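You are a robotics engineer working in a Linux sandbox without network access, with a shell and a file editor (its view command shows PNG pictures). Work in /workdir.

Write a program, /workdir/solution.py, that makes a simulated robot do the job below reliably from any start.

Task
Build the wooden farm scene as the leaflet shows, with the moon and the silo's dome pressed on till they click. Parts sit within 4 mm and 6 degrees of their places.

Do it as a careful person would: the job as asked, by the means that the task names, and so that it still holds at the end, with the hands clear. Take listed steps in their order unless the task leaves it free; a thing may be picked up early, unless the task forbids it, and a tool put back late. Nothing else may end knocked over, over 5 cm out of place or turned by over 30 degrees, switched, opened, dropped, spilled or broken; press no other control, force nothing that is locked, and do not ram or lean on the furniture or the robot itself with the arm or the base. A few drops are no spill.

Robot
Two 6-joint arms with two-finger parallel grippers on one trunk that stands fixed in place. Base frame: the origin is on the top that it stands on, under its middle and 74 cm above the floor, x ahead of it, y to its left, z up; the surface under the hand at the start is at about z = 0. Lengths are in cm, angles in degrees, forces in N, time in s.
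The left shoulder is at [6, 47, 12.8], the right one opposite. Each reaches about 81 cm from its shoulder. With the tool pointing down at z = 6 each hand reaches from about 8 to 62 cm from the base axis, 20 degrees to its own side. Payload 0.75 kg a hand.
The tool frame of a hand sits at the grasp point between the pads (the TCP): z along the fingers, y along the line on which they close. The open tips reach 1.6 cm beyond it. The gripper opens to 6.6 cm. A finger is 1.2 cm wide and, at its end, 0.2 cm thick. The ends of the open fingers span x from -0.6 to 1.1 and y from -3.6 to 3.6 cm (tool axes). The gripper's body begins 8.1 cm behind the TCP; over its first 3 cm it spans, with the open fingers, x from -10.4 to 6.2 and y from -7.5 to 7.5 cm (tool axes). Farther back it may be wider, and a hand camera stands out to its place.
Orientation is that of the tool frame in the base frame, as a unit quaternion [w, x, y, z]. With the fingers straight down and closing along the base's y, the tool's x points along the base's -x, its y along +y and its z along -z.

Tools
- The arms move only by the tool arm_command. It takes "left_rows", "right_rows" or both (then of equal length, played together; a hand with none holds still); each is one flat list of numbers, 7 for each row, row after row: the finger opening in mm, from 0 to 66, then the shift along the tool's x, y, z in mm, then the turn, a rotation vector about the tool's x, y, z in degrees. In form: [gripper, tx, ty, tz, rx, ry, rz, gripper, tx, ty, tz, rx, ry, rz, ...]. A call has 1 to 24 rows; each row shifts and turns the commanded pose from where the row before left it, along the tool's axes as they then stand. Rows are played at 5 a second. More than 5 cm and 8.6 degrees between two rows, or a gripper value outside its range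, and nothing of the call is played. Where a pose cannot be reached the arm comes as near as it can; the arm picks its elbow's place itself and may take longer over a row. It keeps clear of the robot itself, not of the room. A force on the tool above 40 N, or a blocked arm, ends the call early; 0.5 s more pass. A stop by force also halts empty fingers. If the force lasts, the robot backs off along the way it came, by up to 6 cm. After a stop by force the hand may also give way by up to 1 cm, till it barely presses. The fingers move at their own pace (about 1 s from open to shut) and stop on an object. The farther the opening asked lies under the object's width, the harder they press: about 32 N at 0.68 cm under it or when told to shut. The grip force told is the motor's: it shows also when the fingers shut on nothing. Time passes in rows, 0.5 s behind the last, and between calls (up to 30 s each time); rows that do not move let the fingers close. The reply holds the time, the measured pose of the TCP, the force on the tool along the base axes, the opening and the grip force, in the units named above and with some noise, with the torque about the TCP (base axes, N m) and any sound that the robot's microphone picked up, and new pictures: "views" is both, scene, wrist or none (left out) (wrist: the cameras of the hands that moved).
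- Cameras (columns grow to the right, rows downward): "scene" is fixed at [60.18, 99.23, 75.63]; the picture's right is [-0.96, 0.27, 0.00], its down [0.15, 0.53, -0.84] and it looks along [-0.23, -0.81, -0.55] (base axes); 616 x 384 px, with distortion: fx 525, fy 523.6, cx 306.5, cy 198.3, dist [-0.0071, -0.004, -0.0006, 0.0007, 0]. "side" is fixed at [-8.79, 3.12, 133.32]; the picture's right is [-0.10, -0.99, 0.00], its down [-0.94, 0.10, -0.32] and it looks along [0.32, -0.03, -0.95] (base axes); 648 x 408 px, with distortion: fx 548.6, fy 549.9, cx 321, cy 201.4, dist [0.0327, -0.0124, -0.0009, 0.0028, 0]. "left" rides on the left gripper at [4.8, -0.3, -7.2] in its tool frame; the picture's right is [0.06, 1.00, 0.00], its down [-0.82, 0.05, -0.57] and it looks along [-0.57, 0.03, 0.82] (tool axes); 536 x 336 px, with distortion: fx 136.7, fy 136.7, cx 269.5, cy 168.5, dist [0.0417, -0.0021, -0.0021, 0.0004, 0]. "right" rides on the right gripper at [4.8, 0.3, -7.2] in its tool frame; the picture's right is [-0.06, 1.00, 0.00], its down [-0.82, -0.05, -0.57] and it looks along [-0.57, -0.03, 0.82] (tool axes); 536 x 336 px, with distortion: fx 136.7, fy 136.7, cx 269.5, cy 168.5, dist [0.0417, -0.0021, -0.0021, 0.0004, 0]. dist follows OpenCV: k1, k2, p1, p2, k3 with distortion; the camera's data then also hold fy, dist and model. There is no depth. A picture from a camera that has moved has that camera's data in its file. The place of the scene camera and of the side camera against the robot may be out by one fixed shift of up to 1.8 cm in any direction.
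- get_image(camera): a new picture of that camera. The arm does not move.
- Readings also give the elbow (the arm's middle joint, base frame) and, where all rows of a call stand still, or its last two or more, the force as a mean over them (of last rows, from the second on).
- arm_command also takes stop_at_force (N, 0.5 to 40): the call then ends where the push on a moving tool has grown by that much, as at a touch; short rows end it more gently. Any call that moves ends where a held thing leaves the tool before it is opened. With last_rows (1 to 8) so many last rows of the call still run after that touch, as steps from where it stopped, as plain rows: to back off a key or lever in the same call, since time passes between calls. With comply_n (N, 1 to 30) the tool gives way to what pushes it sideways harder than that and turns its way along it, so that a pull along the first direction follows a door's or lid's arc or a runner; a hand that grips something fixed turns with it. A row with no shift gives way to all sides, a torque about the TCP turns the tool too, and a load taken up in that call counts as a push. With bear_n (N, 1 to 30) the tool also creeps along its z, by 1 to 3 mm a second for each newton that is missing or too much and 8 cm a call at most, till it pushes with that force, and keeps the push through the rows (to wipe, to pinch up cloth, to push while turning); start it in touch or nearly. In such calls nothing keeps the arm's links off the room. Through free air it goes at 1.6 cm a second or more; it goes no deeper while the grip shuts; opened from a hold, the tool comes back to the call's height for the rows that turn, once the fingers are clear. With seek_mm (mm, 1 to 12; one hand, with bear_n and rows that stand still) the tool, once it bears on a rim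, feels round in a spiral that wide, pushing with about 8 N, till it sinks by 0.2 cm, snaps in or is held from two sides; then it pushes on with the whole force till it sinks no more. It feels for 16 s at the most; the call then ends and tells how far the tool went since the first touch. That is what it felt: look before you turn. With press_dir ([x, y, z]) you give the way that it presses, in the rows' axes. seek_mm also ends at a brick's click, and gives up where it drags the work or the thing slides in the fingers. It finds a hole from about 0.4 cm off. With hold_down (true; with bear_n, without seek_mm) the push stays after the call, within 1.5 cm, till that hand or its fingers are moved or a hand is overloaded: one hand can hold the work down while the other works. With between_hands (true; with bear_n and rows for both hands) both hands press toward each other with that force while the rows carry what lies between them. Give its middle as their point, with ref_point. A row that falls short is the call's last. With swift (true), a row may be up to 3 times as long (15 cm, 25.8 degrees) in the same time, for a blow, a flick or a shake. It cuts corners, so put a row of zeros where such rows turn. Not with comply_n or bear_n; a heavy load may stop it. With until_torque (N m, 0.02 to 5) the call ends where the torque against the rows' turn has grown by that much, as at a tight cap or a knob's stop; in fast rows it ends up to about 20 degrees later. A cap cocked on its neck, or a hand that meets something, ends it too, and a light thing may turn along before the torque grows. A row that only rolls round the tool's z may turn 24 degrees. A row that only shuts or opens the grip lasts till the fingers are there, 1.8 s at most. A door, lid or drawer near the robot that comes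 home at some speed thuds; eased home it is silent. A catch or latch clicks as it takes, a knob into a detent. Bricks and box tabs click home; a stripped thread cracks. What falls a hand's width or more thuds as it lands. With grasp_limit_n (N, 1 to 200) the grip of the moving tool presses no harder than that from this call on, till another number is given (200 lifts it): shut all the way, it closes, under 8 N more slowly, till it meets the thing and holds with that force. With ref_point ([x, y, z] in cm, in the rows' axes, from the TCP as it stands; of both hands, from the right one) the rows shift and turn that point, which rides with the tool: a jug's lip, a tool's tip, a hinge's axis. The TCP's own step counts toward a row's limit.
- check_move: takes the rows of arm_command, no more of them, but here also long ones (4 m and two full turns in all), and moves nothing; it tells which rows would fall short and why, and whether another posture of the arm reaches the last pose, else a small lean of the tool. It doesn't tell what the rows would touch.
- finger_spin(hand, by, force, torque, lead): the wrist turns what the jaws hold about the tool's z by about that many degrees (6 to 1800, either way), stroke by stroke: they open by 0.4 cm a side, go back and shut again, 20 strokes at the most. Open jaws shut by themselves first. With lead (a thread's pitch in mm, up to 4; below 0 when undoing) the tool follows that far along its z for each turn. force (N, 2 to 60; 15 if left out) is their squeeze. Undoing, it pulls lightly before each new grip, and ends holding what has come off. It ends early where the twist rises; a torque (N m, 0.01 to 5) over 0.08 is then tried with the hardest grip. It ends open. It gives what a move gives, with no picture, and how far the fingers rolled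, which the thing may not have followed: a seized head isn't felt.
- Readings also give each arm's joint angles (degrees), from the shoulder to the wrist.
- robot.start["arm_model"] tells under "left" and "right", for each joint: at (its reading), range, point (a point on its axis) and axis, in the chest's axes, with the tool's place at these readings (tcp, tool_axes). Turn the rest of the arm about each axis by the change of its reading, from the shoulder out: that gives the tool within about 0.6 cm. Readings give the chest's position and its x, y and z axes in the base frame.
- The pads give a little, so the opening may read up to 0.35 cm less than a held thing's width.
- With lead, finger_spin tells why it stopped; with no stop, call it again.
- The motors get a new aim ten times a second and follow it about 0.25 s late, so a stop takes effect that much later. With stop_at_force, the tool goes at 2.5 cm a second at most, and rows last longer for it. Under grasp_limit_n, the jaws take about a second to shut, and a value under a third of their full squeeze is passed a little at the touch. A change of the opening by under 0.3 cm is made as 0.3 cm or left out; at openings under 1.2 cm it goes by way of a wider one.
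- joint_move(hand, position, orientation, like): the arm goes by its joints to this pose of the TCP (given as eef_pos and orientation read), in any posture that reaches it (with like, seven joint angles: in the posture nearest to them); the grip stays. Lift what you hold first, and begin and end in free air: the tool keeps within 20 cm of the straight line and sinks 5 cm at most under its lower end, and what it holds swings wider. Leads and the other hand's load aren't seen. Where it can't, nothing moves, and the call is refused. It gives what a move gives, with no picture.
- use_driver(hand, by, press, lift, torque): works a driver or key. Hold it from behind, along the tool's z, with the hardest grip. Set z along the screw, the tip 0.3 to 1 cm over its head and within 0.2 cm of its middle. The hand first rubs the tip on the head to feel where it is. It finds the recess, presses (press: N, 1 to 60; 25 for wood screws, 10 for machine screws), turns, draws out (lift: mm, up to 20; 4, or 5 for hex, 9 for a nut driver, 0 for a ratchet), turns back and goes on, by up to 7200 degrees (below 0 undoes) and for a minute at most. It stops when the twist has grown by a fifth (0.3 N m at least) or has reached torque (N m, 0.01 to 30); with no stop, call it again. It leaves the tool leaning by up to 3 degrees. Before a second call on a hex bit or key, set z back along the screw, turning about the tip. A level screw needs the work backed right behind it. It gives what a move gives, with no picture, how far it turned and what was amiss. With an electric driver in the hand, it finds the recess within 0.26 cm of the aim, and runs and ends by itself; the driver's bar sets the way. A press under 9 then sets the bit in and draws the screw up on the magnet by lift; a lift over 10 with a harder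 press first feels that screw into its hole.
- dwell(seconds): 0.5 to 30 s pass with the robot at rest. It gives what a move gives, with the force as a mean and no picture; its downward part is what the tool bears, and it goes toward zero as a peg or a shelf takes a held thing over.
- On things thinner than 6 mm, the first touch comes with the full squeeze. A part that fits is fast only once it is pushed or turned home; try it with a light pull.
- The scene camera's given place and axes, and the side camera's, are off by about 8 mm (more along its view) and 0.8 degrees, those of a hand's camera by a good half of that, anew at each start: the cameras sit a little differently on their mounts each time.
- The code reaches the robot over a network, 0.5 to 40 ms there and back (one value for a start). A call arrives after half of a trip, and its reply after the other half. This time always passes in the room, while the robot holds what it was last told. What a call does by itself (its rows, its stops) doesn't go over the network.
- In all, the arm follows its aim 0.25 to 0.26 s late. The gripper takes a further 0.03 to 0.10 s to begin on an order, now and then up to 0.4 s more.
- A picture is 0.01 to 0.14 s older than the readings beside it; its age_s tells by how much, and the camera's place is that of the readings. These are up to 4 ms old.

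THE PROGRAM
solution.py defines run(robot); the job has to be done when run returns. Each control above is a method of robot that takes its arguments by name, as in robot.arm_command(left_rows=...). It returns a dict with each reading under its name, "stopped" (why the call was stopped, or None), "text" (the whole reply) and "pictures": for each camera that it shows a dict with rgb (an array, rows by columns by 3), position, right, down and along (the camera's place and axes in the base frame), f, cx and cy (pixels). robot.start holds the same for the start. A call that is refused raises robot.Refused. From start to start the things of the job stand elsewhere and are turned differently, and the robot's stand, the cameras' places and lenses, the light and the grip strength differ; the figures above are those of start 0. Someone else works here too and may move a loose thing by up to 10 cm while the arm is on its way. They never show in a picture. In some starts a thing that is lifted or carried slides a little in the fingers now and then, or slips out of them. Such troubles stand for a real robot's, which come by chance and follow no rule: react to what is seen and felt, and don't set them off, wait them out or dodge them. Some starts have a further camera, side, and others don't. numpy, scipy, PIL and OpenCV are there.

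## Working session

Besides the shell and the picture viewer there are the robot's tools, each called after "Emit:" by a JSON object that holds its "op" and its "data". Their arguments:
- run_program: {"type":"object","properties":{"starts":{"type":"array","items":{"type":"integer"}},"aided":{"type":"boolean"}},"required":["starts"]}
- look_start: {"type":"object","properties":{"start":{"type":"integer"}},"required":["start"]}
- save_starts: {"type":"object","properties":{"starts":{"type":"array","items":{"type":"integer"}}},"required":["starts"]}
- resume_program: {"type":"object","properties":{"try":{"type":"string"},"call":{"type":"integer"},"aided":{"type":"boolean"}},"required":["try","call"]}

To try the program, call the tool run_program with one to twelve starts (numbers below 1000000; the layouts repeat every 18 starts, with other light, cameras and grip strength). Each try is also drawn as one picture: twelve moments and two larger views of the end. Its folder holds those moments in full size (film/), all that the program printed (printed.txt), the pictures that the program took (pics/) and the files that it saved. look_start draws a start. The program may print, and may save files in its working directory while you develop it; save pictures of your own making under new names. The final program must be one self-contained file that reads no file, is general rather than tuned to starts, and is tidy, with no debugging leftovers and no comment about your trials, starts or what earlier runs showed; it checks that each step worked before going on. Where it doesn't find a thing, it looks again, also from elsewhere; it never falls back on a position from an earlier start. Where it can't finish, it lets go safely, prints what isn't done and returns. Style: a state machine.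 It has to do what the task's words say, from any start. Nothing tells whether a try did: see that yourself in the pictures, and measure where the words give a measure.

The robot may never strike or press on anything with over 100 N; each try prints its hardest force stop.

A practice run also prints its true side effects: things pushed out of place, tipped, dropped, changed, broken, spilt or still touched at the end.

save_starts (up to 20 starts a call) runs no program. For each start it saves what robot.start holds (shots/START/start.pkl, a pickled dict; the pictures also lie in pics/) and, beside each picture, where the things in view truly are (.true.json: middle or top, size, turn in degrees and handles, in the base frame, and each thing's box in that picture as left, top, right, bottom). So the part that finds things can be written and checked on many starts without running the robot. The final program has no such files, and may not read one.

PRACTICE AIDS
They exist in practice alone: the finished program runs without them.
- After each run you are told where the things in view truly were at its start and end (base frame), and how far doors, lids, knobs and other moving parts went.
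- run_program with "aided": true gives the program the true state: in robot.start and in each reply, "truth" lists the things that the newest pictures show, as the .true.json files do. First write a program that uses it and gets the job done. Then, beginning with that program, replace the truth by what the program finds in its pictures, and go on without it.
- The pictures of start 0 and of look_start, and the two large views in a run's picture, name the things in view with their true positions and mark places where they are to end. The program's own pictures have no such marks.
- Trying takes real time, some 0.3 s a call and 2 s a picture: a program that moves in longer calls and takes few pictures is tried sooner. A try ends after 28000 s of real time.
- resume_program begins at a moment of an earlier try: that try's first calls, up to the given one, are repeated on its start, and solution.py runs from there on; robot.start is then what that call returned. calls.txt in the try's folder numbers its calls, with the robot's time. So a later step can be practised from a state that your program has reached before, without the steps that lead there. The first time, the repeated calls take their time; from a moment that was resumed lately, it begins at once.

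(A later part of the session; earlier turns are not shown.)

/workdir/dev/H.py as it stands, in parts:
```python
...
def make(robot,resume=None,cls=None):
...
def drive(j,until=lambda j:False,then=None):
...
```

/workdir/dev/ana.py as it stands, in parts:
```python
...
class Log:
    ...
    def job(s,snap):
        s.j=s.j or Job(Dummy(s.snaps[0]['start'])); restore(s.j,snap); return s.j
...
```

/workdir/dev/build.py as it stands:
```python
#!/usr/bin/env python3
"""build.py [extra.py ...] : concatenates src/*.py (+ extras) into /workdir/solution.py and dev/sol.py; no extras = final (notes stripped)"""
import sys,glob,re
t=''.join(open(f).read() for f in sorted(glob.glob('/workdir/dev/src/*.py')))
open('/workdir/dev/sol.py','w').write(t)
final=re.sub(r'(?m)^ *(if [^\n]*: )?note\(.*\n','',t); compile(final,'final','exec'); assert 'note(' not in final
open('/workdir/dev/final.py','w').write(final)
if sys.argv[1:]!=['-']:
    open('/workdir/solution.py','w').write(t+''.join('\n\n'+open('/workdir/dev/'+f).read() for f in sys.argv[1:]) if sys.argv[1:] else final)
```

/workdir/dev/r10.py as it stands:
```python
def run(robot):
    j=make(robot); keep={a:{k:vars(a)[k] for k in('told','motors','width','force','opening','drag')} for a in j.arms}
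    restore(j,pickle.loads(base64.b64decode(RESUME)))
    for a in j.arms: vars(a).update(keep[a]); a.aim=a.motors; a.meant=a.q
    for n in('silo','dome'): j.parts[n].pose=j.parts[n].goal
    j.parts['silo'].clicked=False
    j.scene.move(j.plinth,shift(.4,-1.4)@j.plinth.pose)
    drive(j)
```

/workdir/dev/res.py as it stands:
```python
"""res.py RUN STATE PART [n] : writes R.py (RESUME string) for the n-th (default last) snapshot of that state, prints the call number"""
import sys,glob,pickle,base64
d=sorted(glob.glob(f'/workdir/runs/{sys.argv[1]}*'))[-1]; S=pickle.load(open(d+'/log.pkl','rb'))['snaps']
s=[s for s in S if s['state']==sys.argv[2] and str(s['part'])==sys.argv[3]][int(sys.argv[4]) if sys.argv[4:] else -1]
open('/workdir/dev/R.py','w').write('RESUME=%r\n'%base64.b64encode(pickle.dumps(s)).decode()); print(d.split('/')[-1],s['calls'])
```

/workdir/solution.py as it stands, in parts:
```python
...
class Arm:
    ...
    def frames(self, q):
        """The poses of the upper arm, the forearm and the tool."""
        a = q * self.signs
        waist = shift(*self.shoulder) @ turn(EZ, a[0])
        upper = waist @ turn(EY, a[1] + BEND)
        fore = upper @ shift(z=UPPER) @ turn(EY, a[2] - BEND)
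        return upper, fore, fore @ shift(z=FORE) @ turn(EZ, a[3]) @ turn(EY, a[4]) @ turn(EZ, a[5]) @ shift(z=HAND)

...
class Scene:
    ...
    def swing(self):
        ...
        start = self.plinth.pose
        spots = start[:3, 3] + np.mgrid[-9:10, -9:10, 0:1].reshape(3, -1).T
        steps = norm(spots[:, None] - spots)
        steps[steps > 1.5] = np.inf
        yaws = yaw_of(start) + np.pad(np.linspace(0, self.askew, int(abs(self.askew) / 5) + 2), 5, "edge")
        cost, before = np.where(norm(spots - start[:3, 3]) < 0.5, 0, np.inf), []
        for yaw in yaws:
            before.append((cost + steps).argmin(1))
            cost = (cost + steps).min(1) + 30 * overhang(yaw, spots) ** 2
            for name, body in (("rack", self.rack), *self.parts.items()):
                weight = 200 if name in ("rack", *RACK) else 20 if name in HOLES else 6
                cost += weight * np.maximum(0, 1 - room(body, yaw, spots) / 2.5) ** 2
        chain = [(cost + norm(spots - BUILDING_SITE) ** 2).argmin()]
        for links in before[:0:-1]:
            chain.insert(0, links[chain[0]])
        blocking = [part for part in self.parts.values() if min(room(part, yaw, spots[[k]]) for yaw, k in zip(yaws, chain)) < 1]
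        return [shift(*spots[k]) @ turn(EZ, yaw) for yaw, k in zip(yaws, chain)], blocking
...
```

Emit:
{"op": "resume_program", "data": {"try": "056_start141", "call": 1848}}

```text
start 141: the program crashed; ended at 2411 s after 0 calls; force stops 0; side effects: none; picture: runs/062_start141/film.png
truly, at the start (base frame, cm): farm plinth middle [38.2, 1.9, 2.5], turned 100.0 degrees; night sky panel middle [51.6, 30.0, 8.4], turned -90.0 degrees; wide hill middle [44.5, 30.0, 5.3], turned -90.0 degrees; dark green hill middle [38.0, 36.5, 3.7], turned -90.0 degrees; ploughed hill middle [38.0, 23.5, 3.4], turned -90.0 degrees; picket fence middle [31.5, 36.0, 2.6], turned -90.0 degrees; picket fence middle [31.5, 25.0, 2.6], turned -90.0 degrees; wooden cow middle [25.0, 30.4, 3.0], turned -90.0 degrees; tall fir middle [53.8, -4.1, 5.0], turned 135.0 degrees; short fir middle [37.5, -23.1, 4.0], turned -179.0 degrees; short fir middle [54.3, -21.4, 4.0], turned 60.0 degrees; autumn tree middle [54.5, -36.2, 3.3], turned -114.0 degrees; wooden barn middle [41.5, -17.0, 2.8], turned -90.0 degrees; barn roof middle [32.5, -35.3, 2.1], turned 68.0 degrees; wooden house middle [44.5, -27.2, 3.0], turned 42.0 degrees; house roof middle [13.2, -19.4, 1.5], turned -90.0 degrees
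truly, at the end (base frame, cm): farm plinth middle [33.3, 1.0, 2.5], turned -94.0 degrees; night sky panel middle [40.7, 0.5, 9.7], turned -94.0 degrees; wide hill middle [38.6, 0.7, 6.6], turned -94.0 degrees; dark green hill middle [36.9, 6.2, 5.0], turned -94.0 degrees; ploughed hill middle [36.1, -4.7, 4.7], turned -94.0 degrees; picket fence middle [26.3, 9.0, 3.9], turned 87.0 degrees; picket fence middle [25.2, -6.0, 3.9], turned -94.0 degrees; wooden cow middle [26.2, 1.9, 4.3], turned -94.0 degrees; tall fir middle [33.3, -9.0, 6.3], turned -19.0 degrees; short fir middle [29.4, 11.3, 5.3], turned 29.0 degrees; short fir middle [28.1, -8.7, 5.3], turned -48.0 degrees; autumn tree middle [29.7, 0.1, 4.5], turned 20.0 degrees; wooden barn middle [32.9, 7.3, 5.4], turned -93.0 degrees; barn roof middle [33.0, 5.8, 8.7], turned -83.0 degrees; wooden house middle [31.6, -4.1, 5.6], turned -94.0 degrees; house roof middle [31.6, -4.0, 8.7], turned -94.0 degrees
Traceback (most recent call last):
  File "solution.py", line 2581, in run
    j=make(robot); keep={a:{k:vars(a)[k] for k in('told','motors','width','force','opening','drag')} for a in j.arms}
  File "solution.py", line 2521, in make
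    j=JOB=(cls or Job)(spy); rig=j.rig; spy.__dict__.pop('joint_move',None)
          ~~~~~~~~~~~~^^^^^
  File "solution.py", line 1772, in __init__
    self.rig = Rig(robot, self.scene.bodies)
               ~~~^^^^^^^^^^^^^^^^^^^^^^^^^^
  File "solution.py", line 1197, in __init__
    arm.mount = arm.given_mount = inv(arm.told) @ camera_pose(robot.start["pictures"][hand])
                                                              ~~~~~~~~~~~~~~~~~~~~~~~^^^^^^
KeyError: 'left'
```

```bash
cd /workdir/dev; sed -i "s/^    j=make(robot); keep/    robot.start['pictures']={h:robot.get_image(camera=h)['pictures'][h] for h in HANDS}\n    j=make(robot); keep/" r10.py; python3 build.py H.py R.py r10.py
```

```text
(no output)
```

Emit:
{"op": "resume_program", "data": {"try": "056_start141", "call": 1848}}

```text
start 141: the program ran to its end; ended at 2554 s after 97 calls; force stops 0; side effects: none; picture: runs/063_start141/film.png
truly, at the start (base frame, cm): farm plinth middle [38.2, 1.9, 2.5], turned 100.0 degrees; night sky panel middle [51.6, 30.0, 8.4], turned -90.0 degrees; wide hill middle [44.5, 30.0, 5.3], turned -90.0 degrees; dark green hill middle [38.0, 36.5, 3.7], turned -90.0 degrees; ploughed hill middle [38.0, 23.5, 3.4], turned -90.0 degrees; picket fence middle [31.5, 36.0, 2.6], turned -90.0 degrees; picket fence middle [31.5, 25.0, 2.6], turned -90.0 degrees; wooden cow middle [25.0, 30.4, 3.0], turned -90.0 degrees; tall fir middle [53.8, -4.1, 5.0], turned 135.0 degrees; short fir middle [37.5, -23.1, 4.0], turned -179.0 degrees; short fir middle [54.3, -21.4, 4.0], turned 60.0 degrees; autumn tree middle [54.5, -36.2, 3.3], turned -114.0 degrees; wooden barn middle [41.5, -17.0, 2.8], turned -90.0 degrees; barn roof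 middle [32.5, -35.3, 2.1], turned 68.0 degrees; wooden house middle [44.5, -27.2, 3.0], turned 42.0 degrees; house roof middle [13.2, -19.4, 1.5], turned -90.0 degrees
truly, at the end (base frame, cm): farm plinth middle [33.3, 1.0, 2.5], turned -94.0 degrees; night sky panel middle [40.7, 0.5, 9.7], turned -94.0 degrees; wide hill middle [38.6, 0.7, 6.6], turned -94.0 degrees; dark green hill middle [36.9, 6.2, 5.0], turned -94.0 degrees; ploughed hill middle [36.1, -4.7, 4.7], turned -94.0 degrees; picket fence middle [26.3, 9.0, 3.9], turned 87.0 degrees; picket fence middle [25.2, -6.0, 3.9], turned -94.0 degrees; wooden cow middle [26.2, 1.9, 4.3], turned -94.0 degrees; tall fir middle [33.3, -9.0, 6.3], turned -19.0 degrees; short fir middle [29.4, 11.3, 5.3], turned 29.0 degrees; short fir middle [28.1, -8.7, 5.3], turned -48.0 degrees; autumn tree middle [29.7, 0.1, 4.5], turned 20.0 degrees; wooden barn middle [33.0, 7.2, 5.4], turned -94.0 degrees; barn roof middle [33.0, 7.2, 8.3], turned -94.0 degrees; wooden house middle [31.6, -4.1, 5.6], turned -94.0 degrees; house roof middle [31.6, -4.1, 8.7], turned -94.0 degrees
```

```bash
cd /workdir; grep -v "^final\|^stick\|^pq" runs/063_start141/notes.txt | cut -c1-150 | head -70
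```

```text
== INSPECT None call 1933 cpu 1
plinth 0.70 0.70 [ 0.03 -0.05  0.06 -0.21  0.38  1.12]
NB final barn roof 0.37 334.75 [   0.41    0.02    0.13   -0.56    1.36 -169.26]
SETBACK INSPECT barn roof the barn roof is no longer at its place 
== RECOVER barn roof call 1947 cpu 6
plinth 0.75 0.75 [ 0.04 -0.02  0.03  0.02 -0.03 -0.11]
== LOCATE barn roof call 1949 cpu 7
located 0.74 [ 0.32 -0.9  -0.28  6.52 -7.7   6.79]
measure 0.75 [ 0.03  0.05  0.03  0.76 -0.36  0.22] 0.88 [-0.01 -0.04 -0.01  0.22  0.18  0.51]
== PLAN barn roof call 1957 cpu 8
plan left left False 2.89 (0, 0, 1.4)
== PICK barn roof call 1957 cpu 9
again 0.77 81.28 101.00 [-0.02 -0.01 -0.04 -0.12  0.07 -0.09]
grip 3.90 [ 0.22 -0.03  0.12  0.33  0.07  0.66]
== CARRY barn roof call 1974 cpu 9
== INSERT barn roof call 1978 cpu 9
in hand 0.81 183.50 [ 0.08  0.01  0.02  0.01  0.27 -0.31]
measure 0.81 [ 0.01  0.01 -0.03 -0.14 -0.   -0.31] 0.72 [ 0.03 -0.01 -0.   -0.7   0.07 -0.13]
hop [-0.05 -0.08  0.1 ] [ 0.12  0.05 -0.66]
in hand 0.72 174.00 [ 0.01 -0.    0.03  0.17 -0.83  0.22]
measure 0.69 [ 0.02  0.01 -0.04 -0.01  0.   -0.09] 0.72 [ 0.05  0.   -0.05 -0.25  0.15 -0.15]
gone in [0.05 0.03 0.16] 0.17 0.61
== RELEASE barn roof call 1996 cpu 12
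== CHECK barn roof call 2004 cpu 12
measure 0.71 [-0.1  -0.03  0.01  0.01 -0.54 -0.27] 0.65 [ 0.02 -0.03  0.05  0.07 -0.13 -0.26]
CHECK 0.71 [ 0.04 -0.01  0.04] 0.07 0.97
== CHOOSE barn roof call 2006 cpu 12
== INSPECT None call 2006 cpu 12
plinth 0.75 0.75 [ 0.06  0.07  0.07 -0.3   0.14  0.28]
== FINISH None call 2024 cpu 19
```

```bash
cd /workdir/dev; python3 res.py 059_start141 TURN None 0; cat > r11.py <<'E'
def run(robot):
    drive(make(robot,globals().get('RESUME')),lambda j:j.part and j.part.name=='sky')
E
python3 build.py H.py R.py r11.py; sed -i 's/30 \* overhang/0 * overhang/' ../solution.py
```

```text
059_start141 184
```

Emit:
{"op": "resume_program", "data": {"try": "059_start141", "call": 184}}

```text
start 141: the program ran to its end; ended at 445 s after 49 calls; force stops 0; side effects: none; picture: runs/064_start141/film.png
truly, at the start (base frame, cm): farm plinth middle [38.2, 1.9, 2.5], turned 100.0 degrees; night sky panel middle [51.6, 30.0, 8.4], turned -90.0 degrees; wide hill middle [44.5, 30.0, 5.3], turned -90.0 degrees; dark green hill middle [38.0, 36.5, 3.7], turned -90.0 degrees; ploughed hill middle [38.0, 23.5, 3.4], turned -90.0 degrees; picket fence middle [31.5, 36.0, 2.6], turned -90.0 degrees; picket fence middle [31.5, 25.0, 2.6], turned -90.0 degrees; wooden cow middle [25.0, 30.4, 3.0], turned -90.0 degrees; tall fir middle [53.8, -4.1, 5.0], turned 135.0 degrees; short fir middle [37.5, -23.1, 4.0], turned -179.0 degrees; short fir middle [54.3, -21.4, 4.0], turned 60.0 degrees; autumn tree middle [54.5, -36.2, 3.3], turned -114.0 degrees; wooden barn middle [41.5, -17.0, 2.8], turned -90.0 degrees; barn roof middle [32.5, -35.3, 2.1], turned 68.0 degrees; wooden house middle [44.5, -27.2, 3.0], turned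 42.0 degrees; house roof middle [13.2, -19.4, 1.5], turned -90.0 degrees
truly, at the end (base frame, cm): farm plinth middle [32.9, 1.9, 2.5], turned -94.0 degrees; night sky panel middle [51.6, 30.0, 8.4], turned -90.0 degrees; wide hill middle [44.5, 30.0, 5.3], turned -90.0 degrees; dark green hill middle [38.0, 36.5, 3.7], turned -90.0 degrees; ploughed hill middle [38.0, 23.5, 3.4], turned -90.0 degrees; picket fence middle [31.5, 36.0, 2.6], turned -90.0 degrees; picket fence middle [31.5, 25.0, 2.6], turned -90.0 degrees; wooden cow middle [25.0, 30.4, 3.0], turned -90.0 degrees; tall fir middle [53.8, -4.1, 5.0], turned 135.0 degrees; short fir middle [37.5, -23.1, 4.0], turned -179.0 degrees; short fir middle [54.3, -21.4, 4.0], turned 60.0 degrees; autumn tree middle [54.5, -36.2, 3.3], turned -114.0 degrees; wooden barn middle [41.5, -17.0, 2.8], turned -90.0 degrees; barn roof middle [32.5, -35.3, 2.1], turned 68.0 degrees; wooden house middle [44.5, -27.2, 3.0], turned 42.0 degrees; house roof middle [13.2, -19.4, 1.5], turned -90.0 degrees
```

```bash
cd /workdir; cut -c1-150 runs/064_start141/notes.txt | sed -n '12,75p'
```

```text
tow [-0.32  0.13 -0.02 -0.13 -0.02  2.49] 5.64 [ 6.7 15.7  0.4]
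tow [-0.51  0.04 -0.03 -0.06 -0.03  3.78] 5.64 [ 6.1 14.8 -0.7]
tow [-0.58  0.06 -0.02  0.07  0.12  3.24] 5.64 [ 7.7 15.7 -0.1]
tow [-0.61  0.03 -0.05 -0.    0.16  3.75] 5.64 [ 9.5 14.2 -0.6]
tow [-0.63  0.05 -0.04 -0.09  0.24  3.57] 5.64 [ 9.2 13.8  0.4]
tow [-0.55  0.15 -0.04 -0.1   0.16  3.09] 5.64 [6.5 9.9 1.3]
tow [-0.53  0.27 -0.07  0.12 -0.11  3.53] 5.64 [-3.7 -7.   0. ]
tow [-0.29  0.18 -0.01  0.12  0.02  2.45] 5.64 [ -4.9 -10.5  -1. ]
tow [-0.38  0.21 -0.03  0.18  0.1   3.22] 5.64 [-7.4 -9.8 -0.6]
tow [-0.06  0.11  0.02  0.15 -0.25  3.35] 5.64 [ -8.4 -11.8  -0.6]
tow [ 0.1  -0.01  0.01 -0.17 -0.13  3.63] 5.64 [-7.  -7.4  0.2]
tow [-0.05  0.04  0.01  0.09 -0.14  2.36] 5.64 [-7.8 -9.   0.7]
tow [-0.23  0.32  0.01  0.09 -0.06  3.47] 5.64 [ -9.6 -12.9  -0.2]
tow [-0.38  0.48  0.02  0.17 -0.13  3.44] 5.64 [-10.3 -13.5   0.7]
tow [-0.39  0.48  0.02  0.17 -0.13  3.44] 5.64 [-11.  -13.   -1.2]
tow [-0.39  0.48  0.02  0.17 -0.13  3.44] 5.64 [-10.4 -13.1   0. ]
plinth 0.90 0.90 [-0.01  0.07 -0.02  0.03 -0.   -0.61]
== CHOOSE None call 233 cpu 3
```

```bash
cd /workdir/dev; grep -n "\* overhang" ../runs/064_start141/solution.py; head -11 ../runs/064_start141/notes.txt | cut -c1-120; cat > y.py <<'E'
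from ana import *
for r in('059_start141','064_start141'):
    L=Log(r); j=L.job(L.snaps[-1]); a=j.rig.arms['right']
    print(r,[tuple(a.frames(m[13])[-1][:2,3].round(1).tolist()) for m in L.moves if m[0]=='move' and 200<=m[1]<=216])
E
python3 y.py
```

```text
1650:            cost = (cost + steps).min(1) + 0 * overhang(yaw, spots) ** 2
== TURN None call 184 cpu 1
NB tow right 45 45 0
plinth 0.92 0.92 [ 0.19  0.09  0.02 -0.13 -0.05  0.24]
grip 5.64 [-0.02 -0.18  0.01 -0.07  0.15 -0.24]
tow [-0.77  0.18 -0.03 -0.2   0.24 -0.74] 5.64 [14.  25.3  1.1]
tow [-1.51  0.5  -0.01  0.1   0.41 -0.11] 5.64 [15.  22.4  0.9]
tow [-1.58  0.45 -0.04  0.02  0.6   0.54] 5.64 [12.3 21.3  0.1]
tow [-1.19  0.18 -0.03 -0.04  0.59  0.62] 5.64 [10.7 19.2 -0.4]
tow [-0.3  -0.06 -0.03 -0.18  0.16  2.82] 5.64 [ 8.2 17.9  0.4]
tow [-0.45  0.01 -0.04 -0.18 -0.11  2.84] 5.64 [ 7.  17.8 -0.1]
tow [-0.39  0.03 -0.02 -0.01  0.04  3.2 ] 5.64 [ 6.8 16.  -1.1]
059_start141 [(27.5, 4.3), (25.7, 4.0), (24.5, 2.9), (24.0, 1.6), (24.4, 0.1), (24.4, -1.2), (24.9, -2.5), (25.6, -3.8), (26.0, -4.6), (25.9, -4.9), (25.9, -5.0), (26.3, -4.9), (29.5, -6.0), (30.0, -5.8), (30.0, -5.7)]
064_start141 [(30.8, 4.8), (29.6, 4.4), (27.6, 4.5), (26.0, 4.1), (24.6, 3.0), (24.6, 1.6), (24.6, 0.2), (24.8, -1.3), (25.5, -2.5), (26.4, -3.7), (27.3, -4.7), (28.4, -5.6), (29.6, -6.3), (30.9, -6.9), (32.0, -7.0), (33.5, -7.0), (34.6, -6.6)]
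```

```bash
cd /workdir/dev; python3 res.py 059_start141 TURN None 1; python3 build.py H.py R.py r11.py
```

```text
059_start141 228
```

Emit:
{"op": "resume_program", "data": {"try": "059_start141", "call": 228}}

```text
start 141: the program ran to its end; ended at 654 s after 217 calls; force stops 1, the hardest at 40 N; side effects: none; picture: runs/065_start141/film.png
truly, at the start (base frame, cm): farm plinth middle [38.2, 1.9, 2.5], turned 100.0 degrees; night sky panel middle [51.6, 30.0, 8.4], turned -90.0 degrees; wide hill middle [44.5, 30.0, 5.3], turned -90.0 degrees; dark green hill middle [38.0, 36.5, 3.7], turned -90.0 degrees; ploughed hill middle [38.0, 23.5, 3.4], turned -90.0 degrees; picket fence middle [31.5, 36.0, 2.6], turned -90.0 degrees; picket fence middle [31.5, 25.0, 2.6], turned -90.0 degrees; wooden cow middle [25.0, 30.4, 3.0], turned -90.0 degrees; tall fir middle [53.8, -4.1, 5.0], turned 135.0 degrees; short fir middle [37.5, -23.1, 4.0], turned -179.0 degrees; short fir middle [54.3, -21.4, 4.0], turned 60.0 degrees; autumn tree middle [54.5, -36.2, 3.3], turned -114.0 degrees; wooden barn middle [41.5, -17.0, 2.8], turned -90.0 degrees; barn roof middle [32.5, -35.3, 2.1], turned 68.0 degrees; wooden house middle [44.5, -27.2, 3.0], turned 42.0 degrees; house roof middle [13.2, -19.4, 1.5], turned -90.0 degrees
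truly, at the end (base frame, cm): farm plinth middle [30.3, 0.1, 2.4], turned -149.0 degrees; night sky panel middle [54.0, 30.3, 8.4], turned -85.0 degrees; wide hill middle [46.2, 29.6, 5.3], turned -85.0 degrees; dark green hill middle [39.1, 35.5, 3.7], turned -85.0 degrees; ploughed hill middle [40.2, 22.6, 3.4], turned -85.0 degrees; picket fence middle [32.7, 34.5, 2.6], turned -85.0 degrees; picket fence middle [33.6, 23.5, 2.6], turned -85.0 degrees; wooden cow middle [26.7, 28.3, 3.0], turned -85.0 degrees; tall fir middle [53.4, -4.1, 1.6], turned 89.0 degrees; short fir middle [40.4, -23.3, 1.8], turned -61.0 degrees; short fir middle [56.2, -20.2, 1.8], turned 101.0 degrees; autumn tree middle [59.5, -35.6, 1.7], turned -92.0 degrees; wooden barn middle [47.0, -17.5, 2.8], turned -85.0 degrees; barn roof middle [39.5, -36.4, 2.1], turned 73.0 degrees; wooden house middle [50.8, -27.4, 3.0], turned 47.0 degrees; house roof middle [13.2, -19.4, 1.5], turned -90.0 degrees
Stopped because the plinth does not turn. Not done: sky, moon, wide hill, ploughed hill, green hill, house, silo, barn, house roof, dome, barn roof, tall fir, left fir, right fir, autumn tree, cow, left fence, right fence.
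```

```bash
cd /workdir; cut -c1-130 runs/065_start141/notes.txt | head -70
```

```text
== TURN None call 228 cpu 1
NB tow right 24 24 0
plinth 0.82 0.82 [ 0.04  0.07 -0.01 -0.02  0.14  0.11]
grip 5.64 [-0.07 -0.14 -0.13  0.06 -0.32  0.15]
tow [ 1.81 -1.42 -0.1  -0.82 -0.33 -0.85] 5.64 [ 2.9 19.  -2.1]
plinth 0.76 0.76 [-0.19  0.14 -0.07 -0.   -0.25  0.07]
SETBACK TURN None the plinth does not turn 
== RECOVER None call 252 cpu 2
plinth 0.83 0.83 [ 0.02 -0.04  0.01  0.04 -0.13 -0.14]
== SURVEY None call 254 cpu 3
== CHOOSE None call 254 cpu 3
== TURN None call 254 cpu 4
NB tow right 24 24 0
plinth 0.88 0.88 [-0.06  0.03 -0.02 -0.01  0.06  0.26]
grip 5.64 [-0.14 -0.1  -0.15  0.02 -0.21  0.7 ]
tow [ 1.7  -1.13 -0.14  0.15 -0.73 -0.5 ] 5.64 [ 1.5 15.7 -2.6]
tow [ 2.95 -0.56  0.45  2.04 -2.76 -0.56] 5.67 [-19.5 -17.5   6.8]
plinth 0.84 0.84 [-1.01 -0.32 -0.06 -0.02 -0.26  0.15]
SETBACK TURN None the plinth does not turn 
== RECOVER None call 281 cpu 6
plinth 0.81 0.81 [ 0.06 -0.02  0.    0.04 -0.09 -0.2 ]
== SURVEY None call 283 cpu 6
== CHOOSE None call 283 cpu 6
== TURN None call 283 cpu 7
NB tow right 24 24 0
plinth 0.84 0.84 [-0.07  0.03 -0.01 -0.01  0.05  0.29]
grip 5.64 [-0.03 -0.17  0.01 -0.08 -0.27  0.1 ]
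tow [ 1.86 -0.9   0.03  0.11 -0.64 -0.27] 5.64 [-12.8  -9.2   2.1]
tow [ 3.05 -0.42  0.39  1.71 -2.37 -0.33] 5.64 [-23.5 -23.5   6.6]
plinth 0.81 0.81 [-0.94 -0.31 -0.06  0.01 -0.25 -0.05]
SETBACK TURN None the plinth does not turn 
== RECOVER None call 308 cpu 9
plinth 0.81 0.81 [ 0.06 -0.02  0.    0.04 -0.12 -0.22]
== SURVEY None call 310 cpu 9
== CHOOSE None call 310 cpu 9
== TURN None call 310 cpu 10
NB tow right 24 24 0
plinth 0.86 0.86 [-0.03  0.06 -0.02 -0.04  0.06  0.19]
grip 5.64 [ 0.01 -0.19  0.02  0.01 -0.12 -0.18]
tow [ 1.86 -0.77  0.02  0.61 -1.1  -0.39] 5.64 [-12.9  -8.3  -7. ]
tow [ 2.91 -0.34  0.11  1.74 -2.85 -0.32] 5.67 [-22.5 -22.2   1.2]
plinth 0.83 0.83 [-1.06 -0.39 -0.06 -0.01 -0.26 -0.04]
SETBACK TURN None the plinth does not turn 
== RECOVER None call 335 cpu 12
plinth 0.84 0.84 [ 0.05 -0.03  0.    0.06 -0.11 -0.17]
== SURVEY None call 337 cpu 12
== CHOOSE None call 337 cpu 12
== TURN None call 337 cpu 13
NB tow right 23 23 0
plinth 0.88 0.88 [-0.05  0.03 -0.02 -0.02  0.06  0.21]
grip 5.64 [ 0.04 -0.17  0.07 -0.3   0.19 -0.06]
tow [ 0.96 -0.84  0.1  -0.38 -0.19 -0.27] 5.64 [ 0.9 10.8  3.2]
tow [ 2.78 -0.91  0.21  0.75 -2.05 -0.28] 5.67 [-19.8 -15.9   8.4]
plinth 0.84 0.84 [-0.19  0.12 -0.07  0.   -0.26 -0.02]
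SETBACK TURN None the plinth does not turn 
== RECOVER None call 362 cpu 15
plinth 0.84 0.84 [ 0.05 -0.03  0.01  0.04 -0.12 -0.19]
== SURVEY None call 364 cpu 15
== CHOOSE None call 364 cpu 15
== TURN None call 364 cpu 16
NB tow right 23 23 0
plinth 0.86 0.86 [-0.07  0.06 -0.01 -0.03  0.09  0.15]
grip 5.64 [-0.07 -0.2  -0.03 -0.08 -0.27  0.2 ]
tow [ 0.84 -0.38 -0.02  0.11 -0.58 -0.54] 5.64 [ 6.8 15.2 -7.4]
tow [ 2.62 -0.43  0.01  1.36 -2.4  -0.51] 5.67 [-20.4 -19.2   2.5]
plinth 0.85 0.85 [-0.4   0.06 -0.07  0.02 -0.29  0.24]
SETBACK TURN None the plinth does not turn 
== RECOVER None call 389 cpu 18
plinth 0.82 0.82 [ 0.06 -0.02  0.    0.04 -0.1  -0.17]
== SURVEY None call 391 cpu 18
```

```bash
cd /workdir/dev; wc -l src/*.py; grep -n "def turn" -A75 src/h_job.py
```

```text
   226 src/a_base.py
   246 src/b_kit.py
   230 src/c_arm.py
   463 src/d_see.py
   193 src/e_rig.py
   161 src/f_plan.py
   205 src/g_scene.py
   751 src/h_job.py
  2475 total
189:    def turn(self):
190-        """Takes the plinth by its back edge and slides it round, as far as one grasp allows; once it has stuck, with that edge raised."""
191-        rig, plinth = self.rig, self.plinth
192-        path = self.scene.swing()[0]
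193-        arm, grasp, count = towing(self.arms, path, Obstacles(self.scene.things(plinth)))
194-        note("NB tow", arm.hand, count, len(path), round(180 - tilt_of(grasp)))
195-        rig.park(rig.other(arm))
196-        rig.grip(arm, WIDEST)
197-        if not count or not rig.travel(arm, arm.solve(plinth.pose @ grasp @ shift(z=-STAND_OFF))):
198-            raise Setback("there is no way to the plinth")
199-        if self.find_plinth([rig.view(arm)]) > 1:
200-            raise Setback("the plinth has moved")
201-        tool = plinth.pose @ shift(y=0.28) @ grasp
202-        for back in (STAND_OFF, 3.5, 2.2, 1.5, 1.1, 0.5, 0, 0, 0):
203-            if back or arm.tool[2, 3] > tool[2, 3] + 0.2:
204-                rig.steer(arm, tool @ shift(z=-back))
205-        rig.grip(arm, 0)
206-        note("grip", arm.width, gap(inv(plinth.pose @ grasp) @ arm.tool, np.eye(4)) / DEGS)
207-        rise, stuck = 0.6 * (self.setbacks[None] % 2), False
208-        for place in path[(count - 1) % 2:count:2]:
209-            if stuck or abs(arm.width - PLINTH_SPAN) > 0.4 or arm.tool[2, 3] > tool[2, 3] + rise + 0.4:
210-                break
211-            rig.steer(arm, shift(z=rise) @ place @ grasp, blind=True)
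212-            plinth.pose, stuck = level(arm.tool @ inv(grasp), DECK), norm(arm.lag) > 2.3
213-            note("tow", gap(place @ grasp, arm.tool) / DEGS, arm.width, arm.force)
214-        self.let_go(arm, PLINTH_SPAN + 0.3)
215-        rig.grip(arm, WIDEST)
216-        self.find_plinth([rig.view(arm)])
217-        if stuck or norm(gap(plinth.pose, path[0]) * [1, 1, 0, 0, 0, 20]) < 2:
218-            raise Setback("the plinth does not turn")
219-        return State.CHOOSE
220-
221-    def look_at(self, arm, part, way, distance=19, also=()):
222-        """A close view of a part from about this way, or None."""
223-        other = self.rig.other(arm)
224-        screens = self.scene.things(part) + other.bodies()
225-        points = apply(part.pose, part.shape.points[::len(part.shape.points) // 30])
226-        if self.rig.face(arm, part.centre, way, distance, shown=lambda eye: unhidden(eye, points, screens).mean(), also=also):
227-            return self.rig.view(arm)
228-
229-    def locate(self):
230-        """Measures the part from close by, and looks around if it is not where it was."""
231-        part, scene = self.part, self.scene
232-        if part.pose is None:
233-            return State.SURVEY
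234-        arm = self.viewer = min(self.arms, key=lambda a: norm(a.shoulder - part.centre))
235-        self.rig.park(self.rig.other(arm))
236-        outward = self.outward(arm, part.centre)
237-        if part.name in SLOTS:
238-            outward = yaw_of(part.pose) + 90
239-        if part.name in FRONTS:
240-            outward += wrap(yaw_of(part.pose) + 90 - outward, 180)
241-        self.views = []
242-        for side in (45, -45, 0, 100, -100):
243-            self.views += filter(None, [self.look_at(arm, part, heading(outward + side + self.elsewhere / 2, 45), 15 + part.shape.radius)])
244-            if len(self.views) < 2:
245-                continue
246-            guess = refind(part, part.pose, self.views, scene.things(part))
247-            note("located", resemblance(guess, part.colour), guess.change / DEGS)
248-            buried = apply(guess.pose, part.shape.corners)[:, 2].min() < scene.floor(apply(guess.pose, part.shape.centre)) - 2
249-            merit = resemblance(guess, part.colour)
250-            if buried or merit < LIKE:
251-                return self.look_around()
252-            part.pose, part.doubtful = guess.pose, part.doubtful and merit < PLAIN
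253-            evidence = front_evidence(part, self.views, scene.things(part)) if part.name in FRONTS else 1
254-            if abs(evidence) > 0.1:
255-                part.pose = part.pose @ turn(EZ, 180 * (evidence < 0))
256-                if part is self.due[0] and part.misfit[0] < 2.5:
257-                    self.measure(self.views, Guess(part.shape, part.pose, (0.3, 0.3, 0.5, 4, 4, 4)))
258-                    if not self.listen() and part.perched:
259-                        return State.PRESS
260-                    part.seated = part.sits_right
261-                return State.CHOOSE if part.seated else State.PLAN
262-        raise Setback(f"the {part.name} cannot be seen well")
263-
264-    def lose(self):
```

```bash
cd /workdir/dev; diff -r src src_056 | head -200
```

```text
diff -r src/b_kit.py src_056/b_kit.py
157,160c157
<         """This pose, and the others in which the part would look much the same.
< 
<         A dome that has rolled lies on its shoulder; a round crown does not tell which way its trunk lies.
<         """
---
>         """This pose, and the others in which the part would look much the same. A dome that has rolled lies on its shoulder."""
164d160
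<         spot = shift(*poses[0][:3, 3])
165a162
>             spot = shift(*poses[0][:3, 3])
167,168d163
<         if self.swivels and tilt_of(place) > 30:
<             poses += [spot @ turn(EZ, yaw) @ turn(EX, 75) for yaw in range(0, 360, 20)]
diff -r src/d_see.py src_056/d_see.py
387,398d386
< def trunk_evidence(part, views, others):
<     """From 0 to 1, how much the views show bark where the pose of a tree has its trunk."""
<     spots, found = np.linspace(0.3, 2.2, 8)[:, None] * EZ, [1]
<     points = apply(part.pose, spots)
<     for view in views:
<         eye, pixels = view.pose[:3, 3], view.project(points)
<         local = apply(inv(part.pose), eye)
<         seen = view.inside(pixels) & unhidden(eye, points, view.screens + others) & (part.bulk.entry(local, spots - local) > 1)
<         found += list(likeness(sample(view.tone, pixels[None])[0, seen], "bark"))
<     return np.mean(found)
< 
< 
diff -r src/g_scene.py src_056/g_scene.py
109,117c109
<         """The poses through which the plinth best slides to face the robot, and the loose parts that are in its way.
< 
<         A corner that hangs over the mat would catch on its edge.
<         """
<         def overhang(yaw, centres):
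<             mat, corners = self.mat.shape.solids[0], apply(turn(EZ, yaw), self.plinth.shape.solids[0].corners)
<             beyond = np.abs(apply(inv(self.mat.pose), corners[:, None] + centres) - mat.centre) - (mat.high - mat.centre)
<             return beyond[..., :2].max((0, 2), initial=0)
< 
---
>         """The poses through which the plinth best slides to face the robot, and the loose parts that are in its way."""
131c123
<             cost = (cost + steps).min(1) + 30 * overhang(yaw, spots) ** 2
---
>             cost = (cost + steps).min(1)
diff -r src/h_job.py src_056/h_job.py
51c51
<         self.sightings, self.rechecked, self.setbacks, self.trouble = [], set(), Counter(), None
---
>         self.sightings, self.setbacks, self.trouble = [], Counter(), None
190c190
<         """Takes the plinth by its back edge and slides it round, as far as one grasp allows; once it has stuck, with that edge raised."""
---
>         """Takes the plinth by its back edge and slides it round, as far as one grasp allows."""
207d206
<         rise, stuck = 0.6 * (self.setbacks[None] % 2), False
209c208
<             if stuck or abs(arm.width - PLINTH_SPAN) > 0.4 or arm.tool[2, 3] > tool[2, 3] + rise + 0.4:
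---
>             if abs(arm.width - PLINTH_SPAN) > 0.4 or arm.tool[2, 3] > tool[2, 3] + 0.4:
211,212c210,211
<             rig.steer(arm, shift(z=rise) @ place @ grasp, blind=True)
<             plinth.pose, stuck = level(arm.tool @ inv(grasp), DECK), norm(arm.lag) > 2.3
---
>             rig.steer(arm, place @ grasp, blind=True)
>             plinth.pose = level(arm.tool @ inv(grasp), DECK)
217c216
<         if stuck or norm(gap(plinth.pose, path[0]) * [1, 1, 0, 0, 0, 20]) < 2:
---
>         if norm(gap(plinth.pose, path[0]) * [1, 1, 0, 0, 0, 20]) < 2:
283,286c282
<         """Chooses hands and grasps. Where there are none, the nearest loose block is set aside first.
< 
<         A block that keeps giving trouble in the hand is set down, to be looked at afresh.
<         """
---
>         """Chooses hands and grasps. A block that keeps giving trouble in the hand is set down, to be looked at afresh."""
295c291
<         afresh = bool(self.scene.held) and (part.swivels or self.setbacks[part] > 2) and part.name not in SLOTS
---
>         afresh = bool(self.scene.held) and self.setbacks[part] > 2 and part.name not in SLOTS
298,302d293
<         beside = [p for p in self.due[1:] if p.name not in SLOTS and norm(p.centre - part.centre) < 9]
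<         if beside and not self.way and not self.scene.held and part is self.due[0] and 0 < self.setbacks[part] < PATIENCE:
<             self.setbacks[part] += 1
<             self.part = min(beside, key=lambda p: norm(p.centre - part.centre))
<             return State.LOCATE
502c493
<         part, arm, views = self.part, self.put.arm, self.both_views()
---
>         arm, views = self.put.arm, self.both_views()
507,509c498
<         arm.hold = inv(arm.tool) @ part.pose
<         if part.swivels and trunk_evidence(part, views, self.scene.things()) < 0.65:
<             raise Setback(f"the trunk of the {part.name} is not seen")
---
>         arm.hold = inv(arm.tool) @ self.part.pose
512c501
<             raise Setback(f"the {part.name} has shifted in the fingers")
---
>             raise Setback(f"the {self.part.name} has shifted in the fingers")
679c668
<         """Looks over the finished scene; a part that is not plainly at its place becomes due again, and so gets a close look."""
---
>         """Looks over the finished scene; a part that is no longer at its place becomes due again."""
691,692c680
<             least = 0.25 if part in self.rechecked else 0.53
<             part.seated = part.clicked or guess.expected < 15 or (guess.quality > least and part.twist < 5.7)
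---
>             part.seated = part.clicked or guess.expected < 15 or (guess.quality > 0.25 and part.twist < 5.7)
695d682
<                 self.rechecked.add(part)
```

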